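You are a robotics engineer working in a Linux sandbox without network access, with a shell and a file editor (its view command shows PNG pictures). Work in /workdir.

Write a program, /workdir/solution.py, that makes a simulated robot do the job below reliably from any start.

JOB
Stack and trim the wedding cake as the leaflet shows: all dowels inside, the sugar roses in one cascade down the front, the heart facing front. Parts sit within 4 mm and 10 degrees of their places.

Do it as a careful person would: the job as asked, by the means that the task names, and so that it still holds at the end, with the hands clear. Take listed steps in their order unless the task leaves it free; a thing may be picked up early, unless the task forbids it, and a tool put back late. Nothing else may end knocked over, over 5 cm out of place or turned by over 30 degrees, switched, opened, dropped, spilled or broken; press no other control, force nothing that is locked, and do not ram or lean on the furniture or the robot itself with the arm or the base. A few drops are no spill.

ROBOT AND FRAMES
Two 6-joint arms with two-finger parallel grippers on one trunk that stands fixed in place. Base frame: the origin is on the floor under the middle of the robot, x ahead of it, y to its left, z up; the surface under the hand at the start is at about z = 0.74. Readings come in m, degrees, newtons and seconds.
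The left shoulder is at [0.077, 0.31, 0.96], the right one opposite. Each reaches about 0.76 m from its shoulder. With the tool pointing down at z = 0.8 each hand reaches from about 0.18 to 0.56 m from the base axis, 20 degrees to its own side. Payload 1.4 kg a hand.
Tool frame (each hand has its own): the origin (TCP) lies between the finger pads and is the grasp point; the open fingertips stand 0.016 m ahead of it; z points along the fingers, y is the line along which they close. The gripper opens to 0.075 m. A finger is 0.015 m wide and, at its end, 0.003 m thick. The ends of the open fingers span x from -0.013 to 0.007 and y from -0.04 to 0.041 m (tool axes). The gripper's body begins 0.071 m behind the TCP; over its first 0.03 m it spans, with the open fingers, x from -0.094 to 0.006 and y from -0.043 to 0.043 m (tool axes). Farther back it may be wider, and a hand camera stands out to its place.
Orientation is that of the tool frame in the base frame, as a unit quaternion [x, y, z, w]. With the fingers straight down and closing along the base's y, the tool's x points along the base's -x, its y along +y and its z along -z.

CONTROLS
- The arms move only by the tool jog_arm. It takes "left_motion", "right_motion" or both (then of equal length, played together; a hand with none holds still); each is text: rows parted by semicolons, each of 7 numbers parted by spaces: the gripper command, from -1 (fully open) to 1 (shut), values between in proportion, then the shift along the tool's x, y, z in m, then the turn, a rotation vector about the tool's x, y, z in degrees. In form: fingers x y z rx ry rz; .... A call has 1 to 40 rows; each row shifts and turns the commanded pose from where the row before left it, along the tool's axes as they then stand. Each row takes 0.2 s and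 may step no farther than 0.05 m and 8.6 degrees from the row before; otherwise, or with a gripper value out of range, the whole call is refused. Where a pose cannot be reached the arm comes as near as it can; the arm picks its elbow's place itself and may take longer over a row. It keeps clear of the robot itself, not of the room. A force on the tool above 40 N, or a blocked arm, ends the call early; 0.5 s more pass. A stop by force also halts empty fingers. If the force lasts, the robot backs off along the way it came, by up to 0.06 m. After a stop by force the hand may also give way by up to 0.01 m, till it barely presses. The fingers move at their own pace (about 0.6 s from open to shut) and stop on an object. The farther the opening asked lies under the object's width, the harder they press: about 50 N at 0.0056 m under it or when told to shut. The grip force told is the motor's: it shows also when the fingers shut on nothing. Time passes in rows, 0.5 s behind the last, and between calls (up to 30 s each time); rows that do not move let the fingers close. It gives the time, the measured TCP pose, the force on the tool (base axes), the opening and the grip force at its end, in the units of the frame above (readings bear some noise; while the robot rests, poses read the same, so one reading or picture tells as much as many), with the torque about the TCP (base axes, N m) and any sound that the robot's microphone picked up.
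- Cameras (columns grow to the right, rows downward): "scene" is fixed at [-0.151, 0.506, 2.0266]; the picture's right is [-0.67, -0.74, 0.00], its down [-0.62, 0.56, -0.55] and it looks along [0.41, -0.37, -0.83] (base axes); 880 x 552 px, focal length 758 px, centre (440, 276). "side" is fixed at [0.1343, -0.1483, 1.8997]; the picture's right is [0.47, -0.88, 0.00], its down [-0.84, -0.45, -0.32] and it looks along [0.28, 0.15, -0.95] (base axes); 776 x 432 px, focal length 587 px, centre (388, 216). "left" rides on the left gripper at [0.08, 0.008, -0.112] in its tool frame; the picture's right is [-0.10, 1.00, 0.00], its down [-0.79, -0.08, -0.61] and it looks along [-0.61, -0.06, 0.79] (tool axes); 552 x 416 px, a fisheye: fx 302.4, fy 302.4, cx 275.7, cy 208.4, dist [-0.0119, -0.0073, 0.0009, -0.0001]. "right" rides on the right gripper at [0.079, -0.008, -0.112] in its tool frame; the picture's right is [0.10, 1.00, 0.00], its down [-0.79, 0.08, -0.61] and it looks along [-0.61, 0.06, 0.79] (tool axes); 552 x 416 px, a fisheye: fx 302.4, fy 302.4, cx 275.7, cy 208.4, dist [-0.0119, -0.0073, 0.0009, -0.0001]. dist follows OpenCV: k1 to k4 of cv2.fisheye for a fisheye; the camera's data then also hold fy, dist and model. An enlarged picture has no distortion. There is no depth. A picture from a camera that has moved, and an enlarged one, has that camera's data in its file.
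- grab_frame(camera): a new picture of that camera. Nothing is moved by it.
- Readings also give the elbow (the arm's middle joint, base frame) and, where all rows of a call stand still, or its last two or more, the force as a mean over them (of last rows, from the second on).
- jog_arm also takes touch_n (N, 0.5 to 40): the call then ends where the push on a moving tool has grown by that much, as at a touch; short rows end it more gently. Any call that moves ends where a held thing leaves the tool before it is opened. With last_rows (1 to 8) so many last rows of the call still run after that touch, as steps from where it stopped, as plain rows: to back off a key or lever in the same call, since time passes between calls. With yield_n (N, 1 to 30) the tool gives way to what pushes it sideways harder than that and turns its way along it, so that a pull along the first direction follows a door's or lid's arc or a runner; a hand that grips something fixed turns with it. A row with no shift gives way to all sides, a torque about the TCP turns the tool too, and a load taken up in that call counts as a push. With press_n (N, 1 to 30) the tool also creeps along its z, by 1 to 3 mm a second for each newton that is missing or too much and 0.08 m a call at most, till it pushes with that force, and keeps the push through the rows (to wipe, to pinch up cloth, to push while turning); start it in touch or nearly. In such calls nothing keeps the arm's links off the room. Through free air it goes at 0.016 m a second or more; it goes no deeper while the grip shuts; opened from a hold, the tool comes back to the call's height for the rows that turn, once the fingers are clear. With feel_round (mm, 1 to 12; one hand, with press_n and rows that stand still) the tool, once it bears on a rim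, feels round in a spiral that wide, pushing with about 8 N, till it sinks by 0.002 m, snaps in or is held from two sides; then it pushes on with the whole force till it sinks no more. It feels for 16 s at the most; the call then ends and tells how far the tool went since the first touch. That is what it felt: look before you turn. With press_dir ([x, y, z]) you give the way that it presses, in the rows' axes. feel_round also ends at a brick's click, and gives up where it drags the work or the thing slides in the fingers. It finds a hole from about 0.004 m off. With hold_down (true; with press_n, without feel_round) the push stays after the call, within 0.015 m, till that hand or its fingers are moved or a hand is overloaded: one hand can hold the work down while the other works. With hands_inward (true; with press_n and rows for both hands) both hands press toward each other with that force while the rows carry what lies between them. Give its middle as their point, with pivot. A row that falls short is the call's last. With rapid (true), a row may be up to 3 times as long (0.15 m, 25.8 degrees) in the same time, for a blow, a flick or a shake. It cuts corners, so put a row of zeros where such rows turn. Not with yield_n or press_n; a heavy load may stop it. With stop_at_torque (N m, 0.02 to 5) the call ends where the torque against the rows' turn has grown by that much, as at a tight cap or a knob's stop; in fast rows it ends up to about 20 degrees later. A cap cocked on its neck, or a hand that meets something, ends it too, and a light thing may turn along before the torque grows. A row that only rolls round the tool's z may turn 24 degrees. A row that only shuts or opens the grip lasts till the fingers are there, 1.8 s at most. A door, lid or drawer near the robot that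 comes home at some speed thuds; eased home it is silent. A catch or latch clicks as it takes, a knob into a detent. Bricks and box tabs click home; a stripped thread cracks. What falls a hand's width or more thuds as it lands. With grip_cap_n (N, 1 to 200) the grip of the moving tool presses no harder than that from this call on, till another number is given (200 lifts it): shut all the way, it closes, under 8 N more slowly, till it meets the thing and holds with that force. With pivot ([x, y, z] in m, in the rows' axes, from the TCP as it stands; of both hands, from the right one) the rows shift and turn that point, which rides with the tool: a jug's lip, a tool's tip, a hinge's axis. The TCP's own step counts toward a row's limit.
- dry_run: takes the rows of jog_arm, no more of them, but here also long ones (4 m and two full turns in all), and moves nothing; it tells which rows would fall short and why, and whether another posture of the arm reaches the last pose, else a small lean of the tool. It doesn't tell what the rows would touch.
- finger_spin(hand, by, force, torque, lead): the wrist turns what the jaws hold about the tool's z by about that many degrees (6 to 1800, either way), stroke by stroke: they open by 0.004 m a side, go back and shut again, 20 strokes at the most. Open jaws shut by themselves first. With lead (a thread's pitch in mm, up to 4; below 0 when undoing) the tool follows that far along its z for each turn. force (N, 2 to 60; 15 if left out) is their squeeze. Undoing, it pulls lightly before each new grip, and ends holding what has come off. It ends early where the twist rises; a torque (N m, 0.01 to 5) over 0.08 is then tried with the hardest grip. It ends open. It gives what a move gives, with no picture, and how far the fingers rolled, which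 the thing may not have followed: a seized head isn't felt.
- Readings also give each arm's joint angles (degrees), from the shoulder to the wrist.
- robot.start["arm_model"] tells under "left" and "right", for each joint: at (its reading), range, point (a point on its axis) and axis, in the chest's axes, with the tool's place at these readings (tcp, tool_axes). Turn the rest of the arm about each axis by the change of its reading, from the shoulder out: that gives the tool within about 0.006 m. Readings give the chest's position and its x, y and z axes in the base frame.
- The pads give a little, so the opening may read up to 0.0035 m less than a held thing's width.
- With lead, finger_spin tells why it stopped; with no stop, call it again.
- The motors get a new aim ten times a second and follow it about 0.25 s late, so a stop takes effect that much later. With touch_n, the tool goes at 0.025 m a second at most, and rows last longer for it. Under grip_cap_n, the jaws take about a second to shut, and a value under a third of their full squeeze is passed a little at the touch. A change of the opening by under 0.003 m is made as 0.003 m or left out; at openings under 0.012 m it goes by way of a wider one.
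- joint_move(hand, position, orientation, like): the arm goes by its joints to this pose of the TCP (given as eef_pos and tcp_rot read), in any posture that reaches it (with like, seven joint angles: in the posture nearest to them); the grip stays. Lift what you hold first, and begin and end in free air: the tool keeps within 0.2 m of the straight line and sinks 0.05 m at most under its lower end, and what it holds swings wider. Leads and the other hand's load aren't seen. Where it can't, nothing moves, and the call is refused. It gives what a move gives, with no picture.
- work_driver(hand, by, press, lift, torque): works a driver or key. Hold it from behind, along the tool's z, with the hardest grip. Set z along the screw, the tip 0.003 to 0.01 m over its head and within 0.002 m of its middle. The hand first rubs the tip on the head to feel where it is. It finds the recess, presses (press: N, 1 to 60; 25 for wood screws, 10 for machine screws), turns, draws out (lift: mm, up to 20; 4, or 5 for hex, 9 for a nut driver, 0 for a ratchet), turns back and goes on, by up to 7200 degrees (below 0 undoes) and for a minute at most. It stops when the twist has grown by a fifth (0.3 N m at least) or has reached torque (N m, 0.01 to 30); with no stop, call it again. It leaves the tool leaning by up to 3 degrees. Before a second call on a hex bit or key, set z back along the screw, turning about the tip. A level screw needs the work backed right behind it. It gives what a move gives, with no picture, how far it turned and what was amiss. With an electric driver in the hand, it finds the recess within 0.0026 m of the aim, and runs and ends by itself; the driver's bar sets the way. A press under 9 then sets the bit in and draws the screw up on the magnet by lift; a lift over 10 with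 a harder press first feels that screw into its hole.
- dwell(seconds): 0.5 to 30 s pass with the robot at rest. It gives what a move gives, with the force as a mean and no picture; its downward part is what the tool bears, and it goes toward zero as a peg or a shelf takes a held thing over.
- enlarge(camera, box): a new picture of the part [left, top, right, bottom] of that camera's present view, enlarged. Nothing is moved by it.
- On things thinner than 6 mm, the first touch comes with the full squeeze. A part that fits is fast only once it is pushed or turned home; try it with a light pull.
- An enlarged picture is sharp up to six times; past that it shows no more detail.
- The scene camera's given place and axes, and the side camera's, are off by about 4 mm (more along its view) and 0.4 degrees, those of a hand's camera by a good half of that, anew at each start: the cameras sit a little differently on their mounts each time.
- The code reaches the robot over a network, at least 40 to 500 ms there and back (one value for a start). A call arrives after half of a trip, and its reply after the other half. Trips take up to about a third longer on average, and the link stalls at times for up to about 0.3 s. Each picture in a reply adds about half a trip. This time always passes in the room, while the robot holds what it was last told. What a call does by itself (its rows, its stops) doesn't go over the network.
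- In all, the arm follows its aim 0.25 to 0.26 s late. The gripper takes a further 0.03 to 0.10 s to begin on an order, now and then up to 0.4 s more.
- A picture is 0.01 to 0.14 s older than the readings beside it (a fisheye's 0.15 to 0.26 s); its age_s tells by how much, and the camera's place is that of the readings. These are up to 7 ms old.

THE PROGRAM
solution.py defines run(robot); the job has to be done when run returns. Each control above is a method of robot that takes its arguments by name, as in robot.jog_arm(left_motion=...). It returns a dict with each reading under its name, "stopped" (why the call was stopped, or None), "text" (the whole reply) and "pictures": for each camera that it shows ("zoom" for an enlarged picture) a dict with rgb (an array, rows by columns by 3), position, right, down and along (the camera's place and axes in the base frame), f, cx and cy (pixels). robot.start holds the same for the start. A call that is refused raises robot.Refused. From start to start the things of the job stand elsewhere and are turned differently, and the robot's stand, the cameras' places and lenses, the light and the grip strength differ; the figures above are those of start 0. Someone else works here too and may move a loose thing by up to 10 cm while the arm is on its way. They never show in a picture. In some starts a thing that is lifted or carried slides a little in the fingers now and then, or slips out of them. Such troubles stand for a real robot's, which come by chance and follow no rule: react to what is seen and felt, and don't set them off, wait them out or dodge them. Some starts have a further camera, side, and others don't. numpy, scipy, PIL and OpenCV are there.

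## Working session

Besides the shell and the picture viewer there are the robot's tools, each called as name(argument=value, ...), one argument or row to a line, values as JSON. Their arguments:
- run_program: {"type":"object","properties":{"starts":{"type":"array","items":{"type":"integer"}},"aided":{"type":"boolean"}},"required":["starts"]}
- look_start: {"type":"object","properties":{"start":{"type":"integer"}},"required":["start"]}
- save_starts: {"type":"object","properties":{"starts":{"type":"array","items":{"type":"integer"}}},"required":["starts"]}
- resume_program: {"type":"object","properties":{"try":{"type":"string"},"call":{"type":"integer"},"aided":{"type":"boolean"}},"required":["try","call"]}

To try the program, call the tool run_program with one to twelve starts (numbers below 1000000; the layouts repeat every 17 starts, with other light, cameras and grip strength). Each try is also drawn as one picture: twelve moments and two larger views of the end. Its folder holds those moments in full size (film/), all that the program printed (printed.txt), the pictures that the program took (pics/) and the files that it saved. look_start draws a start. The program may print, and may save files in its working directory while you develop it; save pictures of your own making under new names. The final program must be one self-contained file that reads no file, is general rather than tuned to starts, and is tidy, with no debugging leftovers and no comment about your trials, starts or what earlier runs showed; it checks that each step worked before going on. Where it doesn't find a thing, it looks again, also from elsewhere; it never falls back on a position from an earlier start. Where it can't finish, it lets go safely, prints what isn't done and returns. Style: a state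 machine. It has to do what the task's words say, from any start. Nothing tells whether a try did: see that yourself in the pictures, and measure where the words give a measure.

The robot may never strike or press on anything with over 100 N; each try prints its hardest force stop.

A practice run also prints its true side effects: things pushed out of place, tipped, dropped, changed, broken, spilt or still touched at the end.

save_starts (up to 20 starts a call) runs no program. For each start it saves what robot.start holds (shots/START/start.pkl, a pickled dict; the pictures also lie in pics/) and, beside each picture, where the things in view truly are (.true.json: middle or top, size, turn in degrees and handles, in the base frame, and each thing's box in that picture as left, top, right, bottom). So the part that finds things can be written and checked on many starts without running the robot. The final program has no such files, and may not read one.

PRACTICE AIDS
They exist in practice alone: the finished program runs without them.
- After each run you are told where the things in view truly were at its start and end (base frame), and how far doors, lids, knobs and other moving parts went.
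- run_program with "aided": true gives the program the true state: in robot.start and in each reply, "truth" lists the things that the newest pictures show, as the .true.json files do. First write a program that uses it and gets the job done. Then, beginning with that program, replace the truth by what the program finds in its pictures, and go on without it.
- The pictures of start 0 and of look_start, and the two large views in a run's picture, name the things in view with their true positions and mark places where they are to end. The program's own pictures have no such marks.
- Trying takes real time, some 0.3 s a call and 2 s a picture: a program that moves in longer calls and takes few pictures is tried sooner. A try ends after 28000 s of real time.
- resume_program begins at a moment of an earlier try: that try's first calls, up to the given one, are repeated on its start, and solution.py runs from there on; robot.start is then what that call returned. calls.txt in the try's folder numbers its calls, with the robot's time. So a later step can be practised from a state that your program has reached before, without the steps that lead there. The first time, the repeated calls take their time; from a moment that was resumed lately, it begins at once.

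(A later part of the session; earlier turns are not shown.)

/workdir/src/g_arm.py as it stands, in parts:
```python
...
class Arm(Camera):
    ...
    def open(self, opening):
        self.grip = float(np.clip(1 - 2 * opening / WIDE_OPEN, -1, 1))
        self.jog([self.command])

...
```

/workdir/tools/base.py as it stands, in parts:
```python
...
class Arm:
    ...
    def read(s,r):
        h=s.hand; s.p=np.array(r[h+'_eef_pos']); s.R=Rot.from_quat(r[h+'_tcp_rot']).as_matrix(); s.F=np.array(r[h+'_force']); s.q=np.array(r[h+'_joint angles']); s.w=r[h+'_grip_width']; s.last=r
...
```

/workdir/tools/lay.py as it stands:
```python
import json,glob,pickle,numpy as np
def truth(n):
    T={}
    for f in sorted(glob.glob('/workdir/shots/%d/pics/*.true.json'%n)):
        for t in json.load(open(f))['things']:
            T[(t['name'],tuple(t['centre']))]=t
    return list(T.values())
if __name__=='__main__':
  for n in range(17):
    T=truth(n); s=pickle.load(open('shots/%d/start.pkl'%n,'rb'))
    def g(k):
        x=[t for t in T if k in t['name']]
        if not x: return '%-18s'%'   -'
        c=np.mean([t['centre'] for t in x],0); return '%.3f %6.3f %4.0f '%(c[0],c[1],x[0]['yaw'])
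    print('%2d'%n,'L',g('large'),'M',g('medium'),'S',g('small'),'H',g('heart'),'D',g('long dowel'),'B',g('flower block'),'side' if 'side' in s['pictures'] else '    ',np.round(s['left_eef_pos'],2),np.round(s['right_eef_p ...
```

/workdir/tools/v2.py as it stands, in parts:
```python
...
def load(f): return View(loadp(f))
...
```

```bash
cd /workdir; ls runs | tail -5; cut -c1-200 runs/017_start0/log.txt | head -130
```

```text
015_start0
016_start0
016_start2
017_start0
017_start1
[  4     0] search scene large tier (array([459.6, -94.7, 852. ]), 0) q 0.99
[  7     0] search scene medium tier None q 0.18
[  8     0] search scene small tier (array([ 384.3, -345.6,  798.3]), 33) q 0.82
[  9     0] search scene dowel rack (array([574. , 179. , 771.9]), 8) q 0.48
[ 10     0] search scene flower block (array([ 574.5, -340.6,  771.5]), -6) q 0.92
[ 11     0] search scene heart (array([ 466.6, -531.4,  741.4]), 48) q 0.53
[ 13     0] search side medium tier (array([387. , 206.8, 801.8]), -180) q 0.97
[ 14    11]   go left 6 [ 270.  440. 1040.] [-25.  15.] err [0.2 0.6 0.4] 0.2 w 75.0
[ 15    15]   go right 6 [ 270. -440. 1040.] [25. 15.] err [-0.1  0.3  1. ] 0.4 w 75.0
[ 17    15] missing [] [ 682.9 -218.5  735. ]
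[ 17    15] plan long dowel left 0.5915493647445597 [-2. 45.] [-60.1  45. ]
[ 18    20]   go left 1 [598.7 108.8 876. ] [-2. 45.] err [-2.2  0.2 -0.2] 0.3 w 75.0
[ 19    20] locate left dowel rack True q 0.96 [ 0.2  0.  -4.2] [ 2.   2.  -1.3] at [568.4 174.8 768. ] 6.8 corr [ 0.7 -0.7  7.7] [-2. -2. -0.]
[ 21    24]   go left 1 [602.1 103.3 846. ] [-3.2 45. ] err [0.5 0.8 0.4] 0.2 w 31.8
[ 22    24] register left dowel rack wide  q 0.96 [0.2 0.3 0.8] [ 0.   0.3 -0.3]
[ 23    26]   go left 1 [602.1 103.3 816. ] [-3.2 45. ] err [-1.7 -0.4 -1.2] 0.1 w 31.8
[ 24    26] register left dowel rack wide  q 0.94 [-0.5 -0.2 -0.1] [-0.2  0.1  0.1]
[ 24    26] grasp miss [ 1.8 -0.4 -0.1]
[ 25    29] close left w 10.8 24.3
[ 26    31]   go left 1 [600.9 102.3 849.5] [-3.5 45.2] err [-0.5  0.1 -5.1] 0.4 w 10.8 F [ 0.2  0.4 -2.8]
[ 27    31] see_held long dowel q 0.98 [-0.6  0.5  1.2] [-0.3  0.5  0.5]
[ 28    36]   go left 6 [ 483.5 -127.5  956.9] [-60.2  45.7] err [-4.6  0.5 -3.6] 1.2 w 10.8
[ 29    36] locate left large tier True q 0.98 [ 6.  -0.   2.8] [-0.4 -1.2 -1.5] at [452.6 -96.8 850. ] -0.1 corr [-2.2 -0.8  3.6] [-1.5 -1.2  1.7]
[ 30    38]   go left 1 [ 483.5 -127.5  931.9] [-60.2  45.7] err [ 0.9 -0.  -2. ] 0.3 w 10.8
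[ 31    38] register left large tier wide  q 0.96 [ 1.7  2.1 -0.1] [-0.2 -0.   0.2]
[ 32    38] register left large tier zoom  q 0.96 [0.  0.1 0.2] [-0.  0.  0.]
[ 32    38] see_held long dowel q 0.95 [ 0.7 -0.   0.3] [ 0.  -1.1 -0. ]
[ 32    38] tip [-0.2 -3.4 12.2] tilt 1.2
[ 33    41]   go left 1 [ 483.7 -127.8  920.6] [-60.2  44.5] err [ 0.7 -0.3  5.6] 0.8 w 10.8
[ 34    41] register left large tier zoom  q 0.96 [ 0.1  0.4 -0.3] [0.2 0.  0.1]
[ 34    41] see_held long dowel q 0.95 [0.5 0.  0.1] [ 0.  -0.7 -0. ]
[ 34    41] tip [ 1.6 -1.5  8.7] tilt 1.6
[ 35    43]   go left 1 [ 483.8 -128.1  921. ] [-60.3  43.8] err [ 0.4  0.8 -2.7] 0.3 w 10.8
[ 36    43] register left large tier zoom  q 0.96 [-0.4 -0.6  0.1] [ 0.   0.1 -0.1]
[ 36    43] see_held long dowel q 0.92 [0.7 0.  0.4] [ 0.  -0.5 -0. ]
[ 36    43] tip [ 0.8  1.5 -0.6] tilt 0.2
[ 37    45]   go left 1 [ 483.9 -128.3  921.8] [-60.3  43.3] err [ 0.1 -1.  -0.6] 0.3 w 10.8
[ 38    45] register left large tier zoom  q 0.96 [-1.9 -1.3  0.5] [-0.1  0.1 -0.2]
[ 38    45] see_held long dowel q 0.96 [ 0.1  0.  -0.2] [ 0.  -0.8 -0. ]
[ 38    45] tip [ 2.3 -0.4  2. ] tilt 0.9
[ 39    47]   go left 1 [ 484.  -128.5  921.7] [-60.3  42.5] err [0.8 0.6 0.8] 0.4 w 10.8
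[ 40    47] register left large tier zoom  q 0.96 [ 0.1 -0.3 -0.2] [-0.  -0.1 -0.1]
[ 40    47] see_held long dowel q 0.96 [ 0.2  0.  -0.1] [-0.  -0.2 -0. ]
[ 40    47] tip [0.9 0.4 3.9] tilt 0.6
[ 41    49]   go left 1 [ 484.1 -128.7  921.8] [-60.3  42.3] err [-0.2 -0.4  1. ] 0.2 w 10.8
[ 42    49] register left large tier zoom  q 0.95 [-0.1  0.2  0.1] [0.1 0.1 0.1]
[ 42    49] see_held long dowel q 0.96 [ 0.2  0.  -0. ] [ 0.  -0.3 -0. ]
[ 42    49] tip [ 0.2 -0.7  3.8] tilt 0.5
[ 43    51]   go left 1 [ 484.2 -128.9  921.9] [-60.3  42. ] err [1.4 1.4 0.2] 0.3 w 10.8
[ 44    51] register left large tier zoom  q 0.96 [1.7 1.1 0.1] [-0.1  0.   0.2]
[ 44    51] see_held long dowel q 0.97 [ 0.1 -0.  -0. ] [-0.  -0.1  0. ]
[ 44    51] tip [-0.7  0.4  3.1] tilt 0.2
[ 45    53]   go left 1 [ 484.3 -129.   921.9] [-60.3  41.8] err [-0.7  0.5 -0.7] 0.3 w 10.8
[ 46    53] register left large tier zoom  q 0.95 [-0.1  0.2  0.1] [-0.1  0.  -0.1]
[ 46    53] see_held long dowel q 0.88 [0.5 0.  0.5] [-0.  -0.1  0. ]
[ 46    53] tip [-0.9  0.5  1.5] tilt 0.2
[ 47    55]   go left 1 [ 484.3 -129.1  922.6] [-60.3  41.8] err [-0.7  0.7 -1.6] 0.2 w 10.8
[ 48    55] register left large tier zoom  q 0.96 [ 0.   0.  -0.1] [-0.1  0.   0.1]
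[ 48    55] see_held long dowel q 0.85 [1.1 0.  1.2] [-0.   0.7  0. ]
[ 48    55] tip [-1.4  1.5 -0.2] tilt 0.9
[ 49    57]   go left 1 [ 484.3 -129.   915.3] [-60.3  42.4] err [ 0.8 -1.  -0.8] 0.4 w 10.8 F [ 6.1 -6.4  0.7]
[ 50    57] register left large tier zoom  q 0.95 [-0.1  0.   0.3] [-0.2 -0.1 -0.2]
[ 50    57] down [ 1.4 -1.1 -7.3]
[ 51    60]   go left 1 [ 484.3 -129.   891.3] [-60.3  42.4] err [ 0.6 -1.5  3.9] 0.5 w 10.8 F [ 3.9 -3.4  0.4]
[ 52    60] register left large tier zoom  q 0.98 [-0.  -0.2 -0.1] [0.  0.  0.1]
[ 52    60] deep [  1.2  -1.7 -26. ]
[ 54    64]   go left 1 [ 477.4 -123.7  935. ] [-60.4  42.8] err [ 1.7 -0.1  0.2] 0.3 w 18.8
[ 55    64] register left large tier zoom  q 0.98 [0.1 1.1 0.1] [ 0.2  0.1 -0. ]
[ 55    64] plan long dowel left 0.03769004147874678 [-13.2  35. ] [-40.1  35. ]
[ 56    69]   go left 6 [596.2 152.9 876. ] [-13.2  35. ] err [ 3.  -1.7  4.5] 0.9 w 18.8
[ 57    69] locate left dowel rack True q 0.98 [-8.1 -1.6 -2.8] [-0.1  0.8  1. ] at [562.6 173.5 768. ] 7.8 corr [-3.3 -3.7  6.1] [-1.3 -2.3  1.5]
[ 59    72]   go left 1 [590.7 152.1 846. ] [-12.2  35. ] err [ 0.2 -0.3 -1.2] 0.4 w 31.8
[ 60    72] register left dowel rack wide  q 0.96 [-1.1 -2.6  0.3] [ 0.1  0.1 -0.2]
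[ 61    75]   go left 1 [590.7 152.1 816. ] [-12.2  35. ] err [-0.2 -1.1  1. ] 0.3 w 31.8
[ 62    75] register left dowel rack wide  q 0.97 [ 0.  -0.3  0.1] [-0.  -0.1 -0.1]
[ 62    75] grasp miss [-0.6 -0.8 -0.7]
[ 63    78] close left w 10.8 22.9
[ 64    80]   go left 1 [591.2 151.8 849.9] [-12.1  35.2] err [-1.2 -0.5 -3.5] 0.6 w 10.8 F [ 0.4 -0.3 -2.2]
[ 65    80] see_held long dowel q 0.97 [-0.5  0.5  1. ] [ 0.3  0.1 -0.2]
[ 66    84]   go left 6 [477.  -58.  957.5] [-39.9  35.3] err [-1.7 -0.2 -1.9] 0.4 w 10.8
[ 67    84] locate left large tier True q 0.98 [-0.1  2.3  1.6] [ 0.4 -0.5  0.1] at [452.6 -96.8 850. ] -0.1 corr [-1.2 -2.1  3.7] [-1.8 -1.8  1.8]
[ 68    86]   go left 1 [484.5 -64.5 932.5] [-39.9  35.3] err [ 0.  -0.  -0.7] 0.3 w 10.8
[ 69    86] register left large tier wide  q 0.98 [ 0.3  0.3 -0.3] [ 0.1 -0.1  0.2]
[ 70    86] register left large tier zoom  q 0.99 [-0.   0.2  0.3] [-0.   0.1 -0.1]
[ 70    86] see_held long dowel q 0.94 [ 0.3 -0.1  0.7] [-0.  -0.6  0. ]
[ 70    86] tip [ 0.7 -1.3 13.4] tilt 0.8
[ 71    89]   go left 1 [484.5 -64.4 921.2] [-39.9  34.7] err [-0.4 -0.2  0.2] 0.3 w 10.8
[ 72    89] register left large tier zoom  q 0.98 [-0.4 -0.   0.4] [-0.1  0.1 -0.1]
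[ 72    89] see_held long dowel q 0.89 [ 0.4 -0.   0.5] [-0.  -0.6 -0. ]
[ 72    89] tip [ 0.5 -0.5  2.3] tilt 0.6
[ 73    91]   go left 1 [484.5 -64.4 921.8] [-40.   34.1] err [ 0.8  0.8 -3.2] 0.3 w 10.8
[ 74    91] register left large tier zoom  q 0.98 [1.4 0.8 0.2] [-0.1  0.1  0.1]
[ 74    91] see_held long dowel q 0.82 [0.2 0.  0.6] [ 0.   0.8 -0. ]
[ 74    91] tip [-1.4  0.7 -0.8] tilt 1.1
[ 75    93]   go left 1 [484.3 -64.3 922.4] [-40.   34.9] err [ 0.  -0.6 -2.7] 0.4 w 10.8
[ 76    93] register left large tier zoom  q 0.98 [-0.1  0.2  0.1] [-0.1 -0.1 -0. ]
[ 76    93] see_held long dowel q 0.85 [ 0.3 -0.   1.2] [-0.1  1.5  0. ]
[ 76    93] tip [-1.3  0.3 -1. ] tilt 2.0
[ 77    95]   go left 1 [484.  -64.  923.5] [-40.   36.4] err [ 0.1 -0.7  1.8] 0.2 w 10.8
[ 78    95] register left large tier zoom  q 0.98 [ 0.8 -0.3  0. ] [-0.1 -0.1  0.1]
[ 78    95] see_held long dowel q 0.96 [-0.4 -0.  -1.1] [ 0.1 -2.6 -0. ]
[ 78    95] tip [ 1.4 -2.4  6. ] tilt 2.6
[ 79    97]   go left 1 [484.2 -64.2 922.4] [-40.   33.9] err [-0.4 -0.1 -0.8] 0.2 w 10.8
[ 80    97] register left large tier zoom  q 0.98 [ 0.   0.5 -0.2] [0.2 0.1 0.1]
[ 80    97] see_held long dowel q 0.95 [ 0.5  0.  -0.2] [-0.  -0.5 -0. ]
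[ 80    97] tip [-0.3 -0.7  2.3] tilt 0.6
[ 81    99]   go left 1 [484.6 -64.5 922.5] [-40.   33.4] err [-0.5 -0.3  0.7] 0.1 w 10.8
[ 82    99] register left large tier zoom  q 0.98 [-0.2  0.3 -0.1] [ 0.1 -0.1  0. ]
[ 82    99] see_held long dowel q 0.94 [ 0.2  0.  -0.1] [-0.  -0.1 -0. ]
[ 82    99] tip [-0.4 -0.7  3.7] tilt 0.3
[ 83   101]   go left 1 [484.8 -64.6 922.5] [-40.   33.3] err [1.1 0.3 0.2] 0.2 w 10.8
[ 84   101] register left large tier zoom  q 0.98 [-0.   0.1  0.3] [-0.   0.  -0.1]
[ 84   101] see_held long dowel q 0.93 [ 0.2  0.  -0. ] [ 0.  -0.2 -0. ]
[ 84   101] tip [0.9 0.1 2.8] tilt 0.2
[ 85   103]   go left 1 [484.9 -64.8 922.6] [-40.  33.] err [-0.3 -1.2 -0.2] 0.2 w 10.8
[ 86   103] register left large tier zoom  q 0.98 [-1.3 -1.4 -0. ] [ 0.  -0.  -0.1]
[ 86   103] see_held long dowel q 0.94 [-0.1  0.  -0.2] [-0.   0.1  0. ]
[ 86   103] tip [0.9 0.1 3. ] tilt 0.2
[ 87   106]   go left 1 [484.9 -64.8 913.4] [-40.   33.2] err [ 1.1 -0.5  2.7] 0.4 w 10.8 F [ 5.8 -5.6  0.3]
[ 88   106] register left large tier zoom  q 0.99 [-0.2 -0.5  0.5] [-0.1 -0.1 -0. ]
[ 88   106] down [ 1.4 -0.4 -3.8]
[ 89   109]   go left 1 [484.9 -64.8 889.4] [-40.   33.2] err [ 1.1 -0.7  1.5] 0.4 w 10.8 F [-3.1  2.9  0.5]
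[ 90   109] register left large tier zoom  q 0.99 [-0.2 -0.5 -1.1] [ 0. -0. -0.]
[ 90   109] deep [  1.6  -0.5 -27.4]
[ 92   112]   go left 1 [485.4 -64.1 929.1] [-39.9  33.3] err [ 0.  -0.2 -0.4] 0.2 w 18.8
[ 93   112] register left large tier zoom  q 0.99 [-0.2  0.4  0.7] [ 0.   0.1 -0.1]
[ 93   112] plan long dowel left 0.04254050478877958 [-12.2  35. ] [-50.1  35. ]
[ 94   117]   go left 6 [583.9 201.7 876. ] [-12.2  35. ] err [1.7 0.2 3. ] 0.5 w 18.8
[ 95   117] locate left dowel rack True q 0.96 [ 0.4 -1.  -2.9] [-0.5  0.7  0.1] at [565. 174. 768.] 7.8 corr [-0.4 -1.9  6.4] [-1.2 -2.5  1.9]
[ 97   121]   go left 1 [586.4 202.1 846. ] [-12.2  35. ] err [-1.1  0.  -0.5] 0.4 w 31.8
```

View /workdir/start0/pics/000_scene.png

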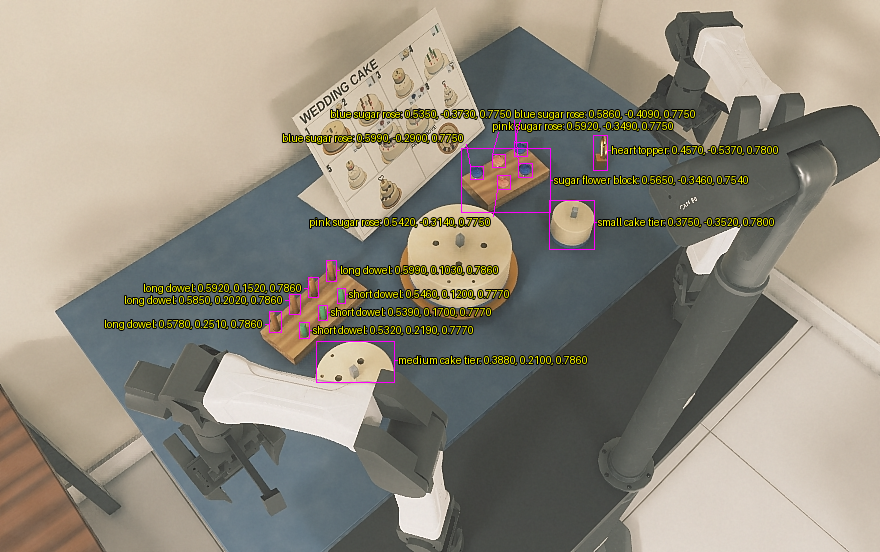

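```bash
cd /workdir; cat tools/v2.py tools/plot.py; python - <<'E'
import pickle,numpy as np
np.set_printoptions(precision=2,suppress=True,linewidth=220,formatter={'float':lambda x:'%6.2f'%x})
M=pickle.load(open('runs/017_start0/moves.pkl','rb'))
for m in M[:48]:
    name,n,q0,qg,qc,qr,held,free,stop=m
    print('%3d'%n,'F' if free else '-', 'want',qg-q0,'got',qr-q0,'lead',qc-qr)
E
```

```text
import json,glob,pickle,time,os,sys
for _f in sorted(glob.glob('/workdir/src/*.py')): exec(compile(open(_f).read(),_f,'exec'))
sys.path.insert(0,'/workdir/tools'); from mont import mont
from plot import plot
from scipy.spatial import cKDTree
np.set_printoptions(precision=4,suppress=True,linewidth=200)
def loadp(f):
    d=json.load(open(f.replace('.png','.json'))); d['rgb']=cv2.imread(f)[:,:,::-1]; return d
def load(f): return View(loadp(f))
def draw(view,model,T,info=None,sc=1,im=None,col=(0,0,255),gain=1):
    if im is None:
        im=np.clip(view.colours[:,:,::-1]*gain,0,255).astype(np.uint8); im[view.hidden>0]//=2
        im=cv2.resize(im,None,fx=sc,fy=sc,interpolation=cv2.INTER_CUBIC)
    if model is not None:
        eye=carry(inverse(T),view.eye); X,D,W=model.edges(eye,5*length(eye)/view.f)
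        for u in view.project(carry(T,X)):
            if abs(u).max()<5000: cv2.circle(im,tuple(np.round(((u+.5)*sc-.5)*16).astype(int)),14,col,-1,cv2.LINE_AA,4)
    if info: cv2.putText(im,info,(4,14),0,0.5,(0,255,0),1)
    return im
def ray(v,uv):
    d=(np.array(uv,float)-v.centre)/v.f
    if v.fisheye is not None:
        r=length(d); th=r
        for _ in range(5): th=r/np.polyval([*v.fisheye[::-1],1],th*th)
        d=d/r*np.tan(th)
    return unit(np.r_[d,1]@v.axes)
def back(v,T,uv,axis,val):
    e=carry(inverse(T),v.eye); r=ray(v,uv)@T[:3,:3]; return (e+r*(val-e[axis])/r[axis])*1000
def refine(make,par,free,shots,rounds=5,reach0=8,sig=(0.02,0.02,0.02,5,5,5),anchored=False):
    """shots: list of [view,T]; joint Gauss-Newton over model parameters and poses"""
    par=dict(par); T0=[s[1].copy() for s in shots]; Pi=np.diag(1/np.array(sig)**2)
    for rnd in range(rounds):
        m=make(par); ms={k:make({**par,k:par[k]+free[k]}) for k in free}; H=np.zeros((len(free),)*2); b=np.zeros(len(free)); qs=[]
        reach=max(3,int(reach0/1.6**rnd))
        for s,t0 in zip(shots,T0):
            v=s[0]; sp=length(v.eye-s[1][:3,3])/v.f
            T,q=fit(v,m,t0 if anchored else s[1],sig,0.006 if anchored else reach*sp); s[1]=T; qs.append(q)
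            eye=carry(inverse(T),v.eye)
            X,D,W=m.edges(eye,5*sp); P=carry(T,X); uv,n,off,st=nearest_edges(v,P,D@T[:3,:3].T,reach)
            J=np.zeros((len(P),6))
            for k in range(3): J[:,k]=((v.project(P+1e-5*np.eye(3)[k])-uv)*n).sum(1)/1e-5
            J[:,3:]=np.cross(P-T[:3,3],J[:,:3])*np.pi/180
            K=np.zeros((len(P),len(free)))
            for k,name in enumerate(free):
                X2,D2,_=ms[name].edges(eye,1.0*sp); d,j=cKDTree(X2).query(X); u2=v.project(carry(T,X2[j])); t2=unit(v.project(carry(T,X2[j]+1e-4*D2[j]))-u2); n2=t2[:,::-1]*[1,-1]
                c=(n2*n).sum(1); K[:,k]=np.where((abs(c)>0.9)&(length(u2-uv)<2.5),((u2-uv)*n2).sum(1)/np.where(abs(c)>0.5,c,1),0)
            sc=max(0.7,reach/3); w=0.25*W*st/(1+(off/sc)**2)**2
            gone=np.r_[T[:3,3]-t0[:3,3],turn_of(T[:3,:3]@t0[:3,:3].T)]*anchored
            A=J.T@(J*w[:,None])+Pi; B=J.T@(K*w[:,None])
            H+=K.T@(K*w[:,None])-B.T@np.linalg.solve(A,B); b+=K.T@(w*off)-B.T@np.linalg.solve(A,J.T@(w*off)-Pi@gone)
        d=np.linalg.solve(H+0.01*np.eye(len(b)),b)
        for k,name in enumerate(free): par[name]+=d[k]*free[name]
    print({k:round(float(par[k]),2) for k in free},np.round(qs,2)); return par
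import numpy as np, cv2
COL=[(200,0,0),(0,0,220),(0,150,0),(0,0,0),(200,0,200),(0,150,200)]
def plot(series,w=800,h=170,title='',lim=None):
    im=np.full((h,w,3),255,np.uint8); lo,hi=lim or (min(np.min(s) for s in series),max(np.max(s) for s in series)); hi=max(hi,lo+1e-6)
    Y=lambda v:int(h-8-(v-lo)/(hi-lo)*(h-16))
    st=10**np.floor(np.log10((hi-lo)/2)); st*=2 if (hi-lo)/st>10 else 1
    for v in np.arange(np.ceil(lo/st)*st,hi,st): cv2.line(im,(0,Y(v)),(w,Y(v)),(225,225,225)); cv2.putText(im,'%g'%round(v,4),(0,Y(v)),0,.35,(90,90,90))
    for s,c in zip(series,COL):
        p=np.array([[30+i*(w-40)/max(1,len(s)-1),Y(v)] for i,v in enumerate(s)],np.int32); cv2.polylines(im,[p],False,c,1,cv2.LINE_AA)
        for q in p: cv2.circle(im,tuple(map(int,q)),2,c,-1)
    cv2.putText(im,title,(40,12),0,.4,(0,0,0)); cv2.rectangle(im,(0,0),(w-1,h-1),(0,0,0)); return im
 14 F want [  3.14 -11.10   2.47   0.92 -13.34  27.71] got [  3.20 -11.11   2.38   0.86 -13.29  27.69] lead [  0.19  -0.70   0.53  -0.39  -0.45   0.32]
 15 F want [  1.89  -9.22   0.31   1.58  13.79 -22.57] got [  2.19  -9.22   0.08   1.76  13.35 -22.19] lead [ -0.05  -0.70   0.68  -0.63   0.84  -0.67]
 18 F want [-56.44  47.50 -15.71 -66.84  27.16 -72.78] got [-56.51  47.15 -15.16 -66.86  27.13 -72.63] lead [ -0.20   1.05  -0.97  -0.39   0.41  -0.44]
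 21 F want [ -0.48   5.84  -2.42  -0.44   0.52   1.19] got [ -0.42   5.77  -2.32  -0.61   0.59   1.35] lead [ -0.27   1.05  -0.96  -0.23   0.34   0.10]
 23 F want [  0.02   3.04   1.47  -4.15  -0.37   0.07] got [ -0.11   2.88   2.03  -4.48  -0.24  -0.02] lead [ -0.14   1.20  -0.31   0.06  -0.59   0.22]
 26 - want [  0.00  -3.32  -2.46   5.78  -0.00   0.00] got [  0.03  -2.79  -2.39   5.52  -0.16   0.04] lead [ -0.10  -1.00  -1.23   0.93  -0.43  -0.01]
 28 F want [-19.39   2.79 -30.71  26.97 -27.38  25.63] got [-19.58   2.90 -30.59  27.82 -27.56  25.35] lead [ -0.07   1.06  -1.28  -0.85  -0.38  -0.16]
 30 F want [  0.52  -0.98   6.80  -7.63  -0.69   1.97] got [  0.54  -1.03   7.44  -8.42  -0.60   2.08] lead [  0.27  -0.46  -0.88   0.10  -0.51   0.21]
 33 F want [  0.20   1.12  -0.55   0.59   0.13   0.12] got [  0.13   0.40  -0.15   0.17   0.45   0.13] lead [  0.34   1.82  -1.91   1.07   0.01   0.22]
 35 F want [ -0.04   1.94  -3.06   2.74   0.07   0.13] got [  0.06   2.26  -3.18   2.88  -0.02   0.32] lead [  0.24   1.36  -1.71   0.84   0.16   0.04]
 37 F want [ -0.22   0.61  -2.05   1.64   0.21  -0.06] got [ -0.21   0.88  -2.38   1.67  -0.05  -0.11] lead [ -0.13   1.15  -1.40   0.84   0.41  -0.21]
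 39 F want [ -0.30   0.85  -2.21   2.17   0.47   0.10] got [ -0.13   0.38  -1.33   1.40   0.17   0.14] lead [ -0.29   1.68  -2.35   1.62   0.66   0.03]
 41 F want [ -0.24   0.86  -1.65   1.30   0.41   0.05] got [ -0.35   0.72  -1.58   1.22   0.67  -0.02] lead [ -0.16   1.72  -2.25   1.54   0.34   0.11]
 43 F want [  0.05   0.83  -1.58   1.28  -0.08   0.08] got [  0.22   1.34  -2.74   2.22  -0.02   0.12] lead [  0.16   1.18  -1.08   0.59  -0.54   0.06]
 45 F want [  0.05  -0.05   0.18  -0.30  -0.06  -0.06] got [  0.06  -0.00   0.16  -0.07  -0.17   0.01] lead [  0.14   1.13  -0.73  -0.28  -0.43  -0.33]
 47 F want [  0.03   0.02  -0.29   0.06  -0.01  -0.04] got [  0.03  -0.12   0.24  -0.12   0.04  -0.13] lead [  0.15   1.27  -1.84   0.96  -0.47  -0.24]
 49 - want [  0.09  -1.29   4.15  -3.78  -0.25  -0.12] got [  0.02  -1.39   4.69  -4.59  -0.11  -0.03] lead [  0.25  -0.37  -1.28   0.57  -0.58  -0.41]
 51 - want [  0.09  -0.20   5.46  -5.03  -0.30   0.03] got [ -0.00  -0.39   5.15  -5.06  -0.17  -0.04] lead [  0.28  -0.28  -0.44  -0.21  -0.57  -0.34]
 54 F want [  0.06  -3.45  -2.78   6.24  -0.04   0.04] got [  0.26  -2.90  -3.80   6.73  -0.40   0.07] lead [ -0.01  -1.02  -0.71   0.43  -0.35  -0.43]
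 56 F want [ 27.05  -3.74  17.08  -7.21  14.34 -14.50] got [ 26.99  -3.93  16.74  -7.57  14.24 -14.41] lead [  0.09   1.25   0.01  -0.07   0.49  -0.40]
 59 F want [ -0.27   1.14   5.96  -5.69   0.67  -1.45] got [ -0.36   1.49   5.51  -5.37   0.86  -1.27] lead [ -0.15   0.86   0.39  -0.46   0.28  -0.57]
 61 F want [ -0.25   2.08   3.04  -5.20  -0.06  -0.25] got [ -0.29   2.04   2.84  -4.94  -0.28  -0.37] lead [ -0.13   0.97   0.50  -0.66  -0.27  -0.41]
 64 - want [ -0.00  -2.75  -3.29   6.04   0.00   0.00] got [ -0.10  -2.22  -3.68   6.52   0.06  -0.00] lead [ -0.13  -1.49  -0.13  -0.03  -0.22  -0.37]
 66 F want [-24.27  -3.38 -19.20  21.96  -2.72   2.42] got [-24.40  -3.36 -18.93  22.01  -2.66   2.20] lead [ -0.01   0.93  -0.79   0.39  -0.37   0.23]
 68 F want [ -0.02   1.82   1.75  -4.08   0.57   0.40] got [ -0.06   1.49   2.60  -4.83   0.72   0.23] lead [  0.03   1.27  -0.49   0.12   0.23   0.35]
 71 F want [  0.04   0.75   0.75  -0.72  -0.01   0.10] got [  0.01   0.71   0.78  -0.72  -0.13   0.38] lead [  0.05   1.25  -0.35  -0.04   0.35   0.03]
 73 F want [  0.07   0.73  -1.65   1.46  -0.08  -0.19] got [  0.21   1.07  -1.63   1.37  -0.21  -0.04] lead [  0.12   0.90  -1.09   0.80  -0.29  -0.42]
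 75 F want [  0.07  -1.33   1.88  -1.61  -0.04  -0.14] got [  0.05  -0.70   1.24  -1.22  -0.11  -0.17] lead [  0.18  -1.46   0.28  -0.42  -0.22  -0.36]
 77 F want [  0.11  -2.84   4.84  -3.95  -0.15   0.05] got [  0.08  -2.82   4.43  -3.67  -0.24   0.20] lead [  0.21  -1.36   0.56  -0.63  -0.22  -0.05]
 79 F want [  0.02   3.48  -6.44   5.52   0.28  -0.19] got [ -0.02   3.43  -6.18   5.35   0.26  -0.07] lead [  0.25   1.01  -1.18   0.84   0.32  -0.55]
 81 F want [  0.03   1.05  -2.25   1.78   0.15  -0.12] got [ -0.01   0.90  -2.11   1.74   0.15  -0.27] lead [  0.29   1.15  -1.27   0.85   0.32  -0.37]
 83 F want [ -0.01   0.36  -0.56   0.42   0.15   0.20] got [  0.15   0.70  -1.25   0.84  -0.06   0.20] lead [  0.12   0.78  -0.55   0.43   0.54  -0.08]
 85 F want [ -0.14   0.04  -0.17   0.27   0.16   0.07] got [ -0.21  -0.01   0.03  -0.03   0.07  -0.04] lead [ -0.06   0.84  -0.88   0.82   0.59   0.03]
 87 - want [ -0.14  -0.31   2.59  -2.23   0.14   0.06] got [ -0.05  -0.30   2.06  -2.00  -0.00  -0.05] lead [ -0.16  -1.34   0.91  -0.72   0.71   0.12]
 89 - want [ -0.14  -0.07   6.03  -5.76   0.14   0.11] got [ -0.13  -0.20   6.04  -6.04   0.24  -0.03] lead [ -0.08   0.97   0.37  -0.22   0.47   0.14]
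 92 F want [  0.00   0.24  -9.53   9.29  -0.00  -0.00] got [ -0.04   0.56 -10.08   9.70   0.07   0.05] lead [ -0.08   0.53  -0.29   0.34   0.50   0.08]
 94 F want [ 29.90  -9.00  28.49 -21.64  -0.39   2.49] got [ 29.90  -9.09  28.07 -21.50  -0.15   2.20] lead [  0.22   0.68   1.02  -0.81  -0.48   0.30]
 97 F want [  0.26   3.45   1.79  -4.23  -0.84  -0.02] got [  0.25   3.53   1.62  -3.78  -0.86  -0.03] lead [  0.24   0.59   1.10  -1.23  -0.41   0.21]
 99 F want [  0.04   2.49   2.82  -5.66  -0.09  -0.10] got [  0.13   2.39   3.05  -6.03  -0.23  -0.05] lead [  0.14   0.71   0.84  -0.77  -0.27  -0.34]
102 - want [  0.00  -3.05  -3.04   6.09  -0.00  -0.00] got [ -0.06  -2.94  -2.93   6.21   0.12  -0.02] lead [  0.13  -1.49  -0.44   0.40  -0.17  -0.21]
104 F want [-39.20   0.35 -25.62  24.85  -0.84  -2.03] got [-39.12   0.02 -24.81  24.42  -0.64  -1.95] lead [  0.16   1.01   0.07  -0.42  -0.50  -0.41]
106 F want [ -0.08   2.95  -0.67  -2.40   0.57   0.59] got [ -0.10   3.24  -1.07  -2.15   0.75   0.65] lead [ -0.10   0.66  -0.25  -0.76   0.26   0.13]
109 F want [ -0.09  -0.23   2.83  -2.56   0.21  -0.11] got [ -0.01  -0.58   2.97  -2.99  -0.08  -0.21] lead [ -0.18  -0.90   0.09  -0.28   0.58  -0.30]
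111 F want [ -0.11   0.56  -0.87   1.18   0.25   0.13] got [ -0.09   0.29  -0.35   1.39   0.27   0.34] lead [ -0.19   0.98  -0.85   0.48   0.51  -0.06]
113 F want [  0.03  -0.43   0.70  -1.24  -0.11  -0.27] got [ -0.00  -0.37   1.10  -1.15  -0.30  -0.15] lead [ -0.15  -1.04  -0.28  -0.45  -0.27  -0.45]
115 F want [ -0.03   1.07  -2.89   2.09   0.21  -0.18] got [ -0.01   0.54  -2.29   1.54   0.17  -0.24] lead [ -0.17   1.47  -1.35   1.06   0.56  -0.37]
117 F want [ -0.04   1.17  -1.47   1.23   0.25   0.19] got [ -0.12   1.23  -1.28   1.14   0.46   0.03] lead [ -0.08   1.30  -1.42   1.05   0.34   0.14]
119 F want [  0.12  -2.20   3.80  -3.34  -0.35   0.07] got [  0.30  -1.74   2.95  -2.84  -0.61   0.20] lead [  0.02  -1.48   0.65  -0.93  -0.05  -0.02]
```

```bash
cd /workdir; cat > tools/b1.py <<'E'
import pickle,numpy as np,re,sys
np.set_printoptions(precision=2,suppress=True,linewidth=220,formatter={'float':lambda x:'%6.2f'%x})
for run in sys.argv[1:]:
    M={m[1]:m for m in pickle.load(open('runs/%s/moves.pkl'%run,'rb'))}
    L=open('runs/%s/log.txt'%run).read().split('\n'); last=None; print(run)
    for l in L:
        n=int(l[1:4]) if l else 0
        if '  go ' in l: last=(n,M[n],np.array(re.findall(r'\[([^\]]*)\]',l)[1].split(),float))
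        elif 'register' in l and 'zoom' in l and last and last[0]==n-1:
            v=[np.array(x.split(),float) for x in re.findall(r'\[([^\]]*)\]',l)[1:]]
            m=last[1]; d=m[5]-m[2]; s=np.radians(m[5][0]); t=np.array([-np.sin(s),np.cos(s),0]); r=np.array([np.cos(s),np.sin(s),0])
            if m[7] and abs(d).max()<7: print(n,m[0][0],'bend %3.0f'%m[5][2],d,'tan %5.1f rad %5.1f z %5.1f'%(v[0]@t,v[0]@r,v[0][2]),v[1])
E
python tools/b1.py 017_start0 017_start1
```

```text
017_start0
34 l bend  39 [  0.13   0.40  -0.15   0.17   0.45   0.13] tan   0.4 rad  -0.2 z  -0.3 [  0.20   0.00   0.10]
36 l bend  36 [  0.06   2.26  -3.18   2.88  -0.02   0.32] tan  -0.7 rad   0.1 z   0.1 [  0.00   0.10  -0.10]
38 l bend  34 [ -0.21   0.88  -2.38   1.67  -0.05  -0.11] tan  -2.2 rad  -0.5 z   0.5 [ -0.10   0.10  -0.20]
40 l bend  32 [ -0.13   0.38  -1.33   1.40   0.17   0.14] tan  -0.2 rad   0.3 z  -0.2 [ -0.00  -0.10  -0.10]
42 l bend  31 [ -0.35   0.72  -1.58   1.22   0.67  -0.02] tan   0.1 rad  -0.2 z   0.1 [  0.10   0.10   0.10]
44 l bend  28 [  0.22   1.34  -2.74   2.22  -0.02   0.12] tan   2.0 rad   0.5 z   0.1 [ -0.10   0.00   0.20]
46 l bend  28 [  0.06  -0.00   0.16  -0.07  -0.17   0.01] tan   0.1 rad  -0.2 z   0.1 [ -0.10   0.00  -0.10]
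48 l bend  28 [  0.03  -0.12   0.24  -0.12   0.04  -0.13] tan   0.0 rad   0.0 z  -0.1 [ -0.10   0.00   0.10]
55 l bend  34 [  0.26  -2.90  -3.80   6.73  -0.40   0.07] tan   0.9 rad  -0.7 z   0.1 [  0.20   0.10  -0.00]
72 l bend  41 [  0.01   0.71   0.78  -0.72  -0.13   0.38] tan  -0.3 rad  -0.3 z   0.4 [ -0.10   0.10  -0.10]
74 l bend  39 [  0.21   1.07  -1.63   1.37  -0.21  -0.04] tan   1.5 rad   0.6 z   0.2 [ -0.10   0.10   0.10]
76 l bend  40 [  0.05  -0.70   1.24  -1.22  -0.11  -0.17] tan   0.1 rad  -0.2 z   0.1 [ -0.10  -0.10  -0.00]
78 l bend  45 [  0.08  -2.82   4.43  -3.67  -0.24   0.20] tan   0.3 rad   0.8 z   0.0 [ -0.10  -0.10   0.10]
80 l bend  38 [ -0.02   3.43  -6.18   5.35   0.26  -0.07] tan   0.4 rad  -0.3 z  -0.2 [  0.20   0.10   0.10]
82 l bend  36 [ -0.01   0.90  -2.11   1.74   0.15  -0.27] tan   0.1 rad  -0.3 z  -0.1 [  0.10  -0.10   0.00]
84 l bend  35 [  0.15   0.70  -1.25   0.84  -0.06   0.20] tan   0.1 rad  -0.1 z   0.3 [ -0.00   0.00  -0.10]
86 l bend  35 [ -0.21  -0.01   0.03  -0.03   0.07  -0.04] tan  -1.9 rad  -0.1 z  -0.0 [  0.00  -0.00  -0.10]
110 l bend  42 [ -0.01  -0.58   2.97  -2.99  -0.08  -0.21] tan  -0.4 rad   0.0 z   0.7 [ -0.10  -0.10  -0.10]
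112 l bend  41 [ -0.09   0.29  -0.35   1.39   0.27   0.34] tan   0.1 rad  -0.4 z  -0.5 [  0.10   0.10   0.10]
114 l bend  42 [ -0.00  -0.37   1.10  -1.15  -0.30  -0.15] tan  -0.7 rad   0.2 z   0.8 [ -0.20   0.00  -0.00]
116 l bend  40 [ -0.01   0.54  -2.29   1.54   0.17  -0.24] tan   0.6 rad  -0.1 z  -1.1 [  0.20  -0.10  -0.00]
118 l bend  39 [ -0.12   1.23  -1.28   1.14   0.46   0.03] tan  -0.1 rad   0.2 z   0.8 [  0.00  -0.00   0.10]
120 l bend  42 [  0.30  -1.74   2.95  -2.84  -0.61   0.20] tan   1.9 rad   0.1 z  -0.2 [ -0.20   0.00   0.10]
122 l bend  39 [ -0.08   1.51  -2.85   2.52   0.31  -0.02] tan   0.2 rad  -0.4 z  -0.3 [  0.20   0.00   0.10]
124 l bend  39 [  0.05   0.07  -0.05   0.30   0.10   0.03] tan   0.4 rad   0.3 z  -0.0 [ -0.00  -0.00   0.00]
148 l bend  64 [ -0.38   0.71   0.95  -0.78   0.57  -0.01] tan  -0.1 rad  -0.0 z   0.4 [ -0.10   0.00  -0.00]
150 l bend  62 [  0.27   1.19  -2.05   1.97  -0.22   0.11] tan   1.8 rad  -0.5 z  -0.5 [ -0.00   0.20   0.10]
152 l bend  63 [  0.12  -1.24   0.50  -0.46  -0.23  -0.12] tan   0.5 rad   0.6 z   0.9 [ -0.20  -0.00   0.10]
154 l bend  61 [ -0.04   1.07  -1.56   1.31   0.25  -0.03] tan   0.4 rad  -0.1 z  -0.6 [  0.20  -0.00   0.10]
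156 l bend  61 [  0.01   0.54  -0.25   0.28   0.15   0.14] tan  -0.1 rad  -0.1 z   0.2 [  0.00  -0.00  -0.10]
017_start1
28 l bend  89 [  0.47   0.86   1.48  -2.27   0.22  -0.45] tan   0.4 rad  -0.3 z   0.0 [  0.10  -0.00   0.10]
30 l bend  90 [ -0.26  -0.23   1.05  -1.05   0.14   0.05] tan  -1.6 rad   0.4 z   0.7 [ -0.00  -0.20  -0.20]
32 l bend  91 [ -0.01  -0.78   0.73  -1.21  -0.06   0.32] tan  -0.3 rad   0.2 z   0.1 [ -0.10   0.10  -0.10]
34 l bend  90 [ -0.05   0.14  -0.59   0.96  -0.20  -0.27] tan  -0.9 rad  -0.3 z  -0.7 [ -0.10   0.10  -0.10]
36 l bend  90 [ -0.12   0.14   0.13  -0.44   0.10   0.41] tan   0.4 rad   0.0 z   0.2 [  0.10  -0.00  -0.00]
38 l bend  90 [ -0.00   0.21  -0.25   0.62  -0.08  -0.33] tan  -0.2 rad  -0.2 z  -0.1 [  0.00   0.10   0.10]
66 l bend  98 [  0.21   0.46   2.09  -2.78  -0.45   0.20] tan  -0.3 rad  -0.2 z  -0.1 [  0.00   0.00   0.10]
90 l bend 105 [ -0.10   0.45   1.90  -2.82  -0.10  -0.33] tan  -0.2 rad  -0.1 z  -0.0 [  0.00  -0.00   0.10]
116 l bend 111 [ -0.63   2.03   0.42  -1.37   0.66  -0.37] tan  -1.4 rad  -0.1 z  -0.2 [  0.00  -0.10  -0.20]
118 l bend 111 [  0.17  -0.73   0.04   0.20  -0.60   0.53] tan   1.1 rad   0.1 z   0.6 [ -0.00  -0.00   0.00]
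120 l bend 112 [  0.14  -1.09   0.95  -1.16   0.23  -0.22] tan   1.0 rad   0.2 z   0.1 [  0.00  -0.10   0.20]
122 l bend 112 [  0.07  -0.15  -0.30   0.52  -0.03  -0.43] tan   0.0 rad   0.1 z   0.3 [ -0.10   0.00   0.10]
124 l bend 111 [  0.03   0.27  -0.56   0.57   0.10   0.19] tan   0.2 rad  -0.1 z  -0.5 [  0.10  -0.00  -0.10]
126 l bend 110 [ -0.10   0.99  -0.88   1.07   0.20   0.13] tan  -0.0 rad  -0.2 z  -0.1 [  0.10  -0.10   0.10]
128 l bend 109 [ -0.06   0.59  -1.34   1.38  -0.01   0.01] tan  -0.9 rad  -0.1 z   0.0 [ -0.10   0.10  -0.10]
130 l bend 107 [ -0.21   1.67  -1.87   2.31   0.19  -0.15] tan  -0.7 rad   0.2 z  -0.2 [  0.10  -0.00  -0.00]
```

```bash
cd /workdir; python tools/lay.py; cat tools/s1.py | head -14; ls runs | cut -d_ -f1 | uniq -c; grep -E "missing|plan|locate|down|deep|cpu" runs/017_start1/log.txt | cut -c1-170 | head -24
```

```text
 0 L    -               M 0.388  0.210   90  S 0.375 -0.352 -147  H 0.457 -0.537  138  D 0.589  0.177  -82  B 0.565 -0.346  -96  side [0.27 0.45 1.01] [ 0.25 -0.47  1.01]
 1 L    -               M 0.319  0.457 -129  S 0.381 -0.116  -17  H 0.539 -0.322  102  D 0.526  0.403  -85  B 0.511 -0.147  -92  side [0.19 0.52 1.01] [ 0.4  -0.3   0.89]
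 2 L 0.450 -0.100  -90  M 0.360  0.120  -84  S 0.315 -0.431  -31  H 0.588 -0.499  169  D 0.602  0.150 -100  B    -               side [0.28 0.44 1.01] [ 0.31 -0.13  1.01]
 3 L    -               M 0.300  0.215  161  S 0.364 -0.358  102  H 0.504 -0.502  -68  D 0.530  0.195  -76  B 0.528 -0.328  -81  side [0.27 0.46 1.01] [ 0.26 -0.47  1.01]
 4 L    -               M 0.323  0.122  -16  S 0.505 -0.520 -160  H 0.602 -0.362  -16  D 0.605  0.136 -101  B 0.412 -0.328  -99  side [0.28 0.45 1.01] [ 0.25 -0.48  1.01]
 5 L    -               M 0.380  0.254 -130  S 0.309 -0.436  -84  H 0.384 -0.337 -122  D 0.591  0.178  -88  B 0.550 -0.346 -104  side [0.27 0.45 1.01] [ 0.25 -0.47  1.01]
 6 L    -               M 0.324  0.238  -18  S 0.374 -0.364   82  H 0.251 -0.439   58  D 0.554  0.226  -86  B 0.520 -0.291  -76  side [0.25 0.47 1.01] [ 0.27 -0.46  1.01]
 7 L    -               M 0.352  0.268 -174  S 0.392 -0.224 -102  H 0.615 -0.325 -160  D 0.523  0.299  -93  B    -               side [0.22 0.51 1.01] [ 0.29 -0.42  1.01]
 8 L 0.450 -0.100  -90  M 0.339  0.180  -43  S 0.270 -0.430  175  H 0.567 -0.543  126  D 0.582  0.176 -100  B    -               side [0.28 0.45 1.01] [ 0.3  -0.15  1.01]
 9 L    -               M 0.354  0.316  144  S 0.613 -0.457   -5  H 0.327 -0.346    7  D 0.570  0.190  -96  B 0.543 -0.298  -95  side [0.26 0.46 1.03] [ 0.27 -0.46  1.01]
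10 L    -               M 0.291  0.289   48  S 0.345 -0.392 -111  H 0.375 -0.162   52  D 0.548  0.321  -75  B 0.514 -0.169  -89  side [0.22 0.51 1.01] [ 0.3  -0.41  1.01]
11 L    -               M 0.353  0.223  117  S 0.324 -0.382  177  H 0.472 -0.432  -93  D 0.578  0.154  -62  B 0.581 -0.345  -88  side [0.27 0.45 1.01] [ 0.25 -0.48  1.01]
12 L    -               M 0.395  0.119   97  S 0.316 -0.386   -1  H 0.424 -0.276  161  D 0.601  0.193  -90  B 0.558 -0.381  -77  side [0.27 0.45 1.01] [ 0.25 -0.48  1.01]
13 L 0.400 -0.050  -90  M 0.272  0.156   89  S 0.396 -0.544  -47  H 0.265 -0.412   87  D 0.491  0.228  -79  B    -               side [0.26 0.47 1.01] [ 0.26 -0.08  1.01]
14 L    -               M 0.352  0.265    6  S 0.764 -0.307 -170  H 0.414 -0.312  125  D 0.589  0.238  -97  B 0.531 -0.285  -89  side [0.25 0.48 1.01] [ 0.27 -0.45  1.01]
15 L 0.500  0.000  -90  M 0.373  0.230 -109  S 0.318 -0.101   -5  H 0.575 -0.428   86  D 0.580  0.311  -70  B    -               side [0.24 0.5  1.01] [ 0.26 -0.06  1.01]
16 L    -               M 0.382  0.274  109  S 0.309 -0.422  128  H 0.357 -0.157 -176  D 0.575  0.289  -80  B 0.530 -0.294  -84  side [0.24 0.49 1.01] [ 0.28 -0.44  1.01]
exec(open('/workdir/tools/v2.py').read())
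from lay import truth
def true_poses(n):
    T=truth(n); o={}
    for t in T:
        c=np.array(t['centre']); nm=t['name']
        for k,key in (('large','large'),('medium','medium'),('small','small'),('heart','heart'),('flower block','block')):
            if k in nm: o[key]=(c,t['yaw']+90)
    D=[t for t in T if 'long' in t['name']]
    if len(D)==4: o['rack']=(np.mean([t['centre'] for t in D],0)-polar(0.025,D[0]['yaw']+90),D[0]['yaw']+90)
    return o
if __name__=='__main__':
  W=World(); out={}
  for n in range(17):
      1 002
      1 003
      1 004
      2 005
      1 006
      1 007
      1 008
      1 009
      1 010
      8 011
     12 012
      8 013
      1 014
      1 015
      2 016
      2 017
[ 11    12] missing [] [592.3 128.1 739.6]
[ 11    12] plan long dowel left 0.0007690336965420438 [ 4.7 35. ] [-30.  35.]
[ 13    16] locate left dowel rack True q 0.91 [-2.1 -3.9 -1.6] [-1.3 -0.8  2.4] at [499.  400.1 768. ] 7.1 corr [-0.7  1.1 -0.5] [ 1.3  0.8 -0. ]
[ 23    31] locate left large tier True q 0.98 [-1.2 -1.6  1.4] [-0.2  1.3  1.9] at [397.8  96.  850. ] 0.0 corr [-3.  -1.3 -0.9] [ 1.7 -0.8 -2. ]
[ 40    46] down [ 0.  -0.5 -5.2]
[ 42    49] deep [  0.7  -1.  -29.5]
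[ 45    52] plan long dowel left 0.0027145111976461748 [ 7.1 35. ] [-20.  35.]
[ 47    57] locate left dowel rack True q 0.92 [ 2.9  3.4 -1.1] [ 0.6 -1.3 -2.1] at [498.2 401.8 768. ] 4.9 corr [-4.  -1.7 -0.8] [ 1.2  0.6 -2.2]
[ 61    75] locate left large tier True q 0.97 [-2.8  2.6  0.2] [-0.6  1.   0.3] at [397.8  96.  850. ] 0.0 corr [-4.1 -2.9 -0.5] [ 1.9 -0.6 -2.2]
[ 68    81] down [ 1.   0.1 -3.9]
[ 70    84] deep [  1.2  -0.3 -26.7]
[ 73    87] plan long dowel left 0.0004953084822767482 [14.9 35. ] [-40.  35.]
[ 75    92] locate left dowel rack True q 0.94 [ 3.7  0.6 -1.2] [ 0.7 -1.3  0.1] at [498.2 400.4 768. ] 5.0 corr [-4.7 -2.8 -0.7] [ 1.1  0.8 -2.2]
[ 85   107] locate left large tier True q 0.99 [-6.  -1.2 -0.8] [-0.7  1.6  0.2] at [397.8  96.  850. ] 0.0 corr [-2.4 -1.6 -0.9] [ 1.8 -1.  -2.1]
[ 92   114] down [ 0.5 -0.2 -5.1]
[ 94   116] deep [  0.6  -1.  -27.9]
[ 97   120] plan long dowel left 0.001279362981234964 [25. 35.] [-30.  35.]
[ 99   126] locate left dowel rack True q 0.96 [ 5.6  4.1 -2.7] [ 1.  -2.1  0.1] at [497.9 401.6 768. ] 5.1 corr [-4.6 -2.8 -1. ] [ 0.8  1.  -2.4]
[111   142] locate left large tier True q 0.94 [-4.9 -2.7 -0.3] [-1.   1.7  0.1] at [397.8  96.  850. ] 0.0 corr [-3.2 -2.1 -0.6] [ 1.9 -0.7 -2.2]
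[132   162] down [-0.1  0.2 -4.8]
[134   165] deep [  3.1  -1.8 -29.7]
[137   168] cpu 6
```

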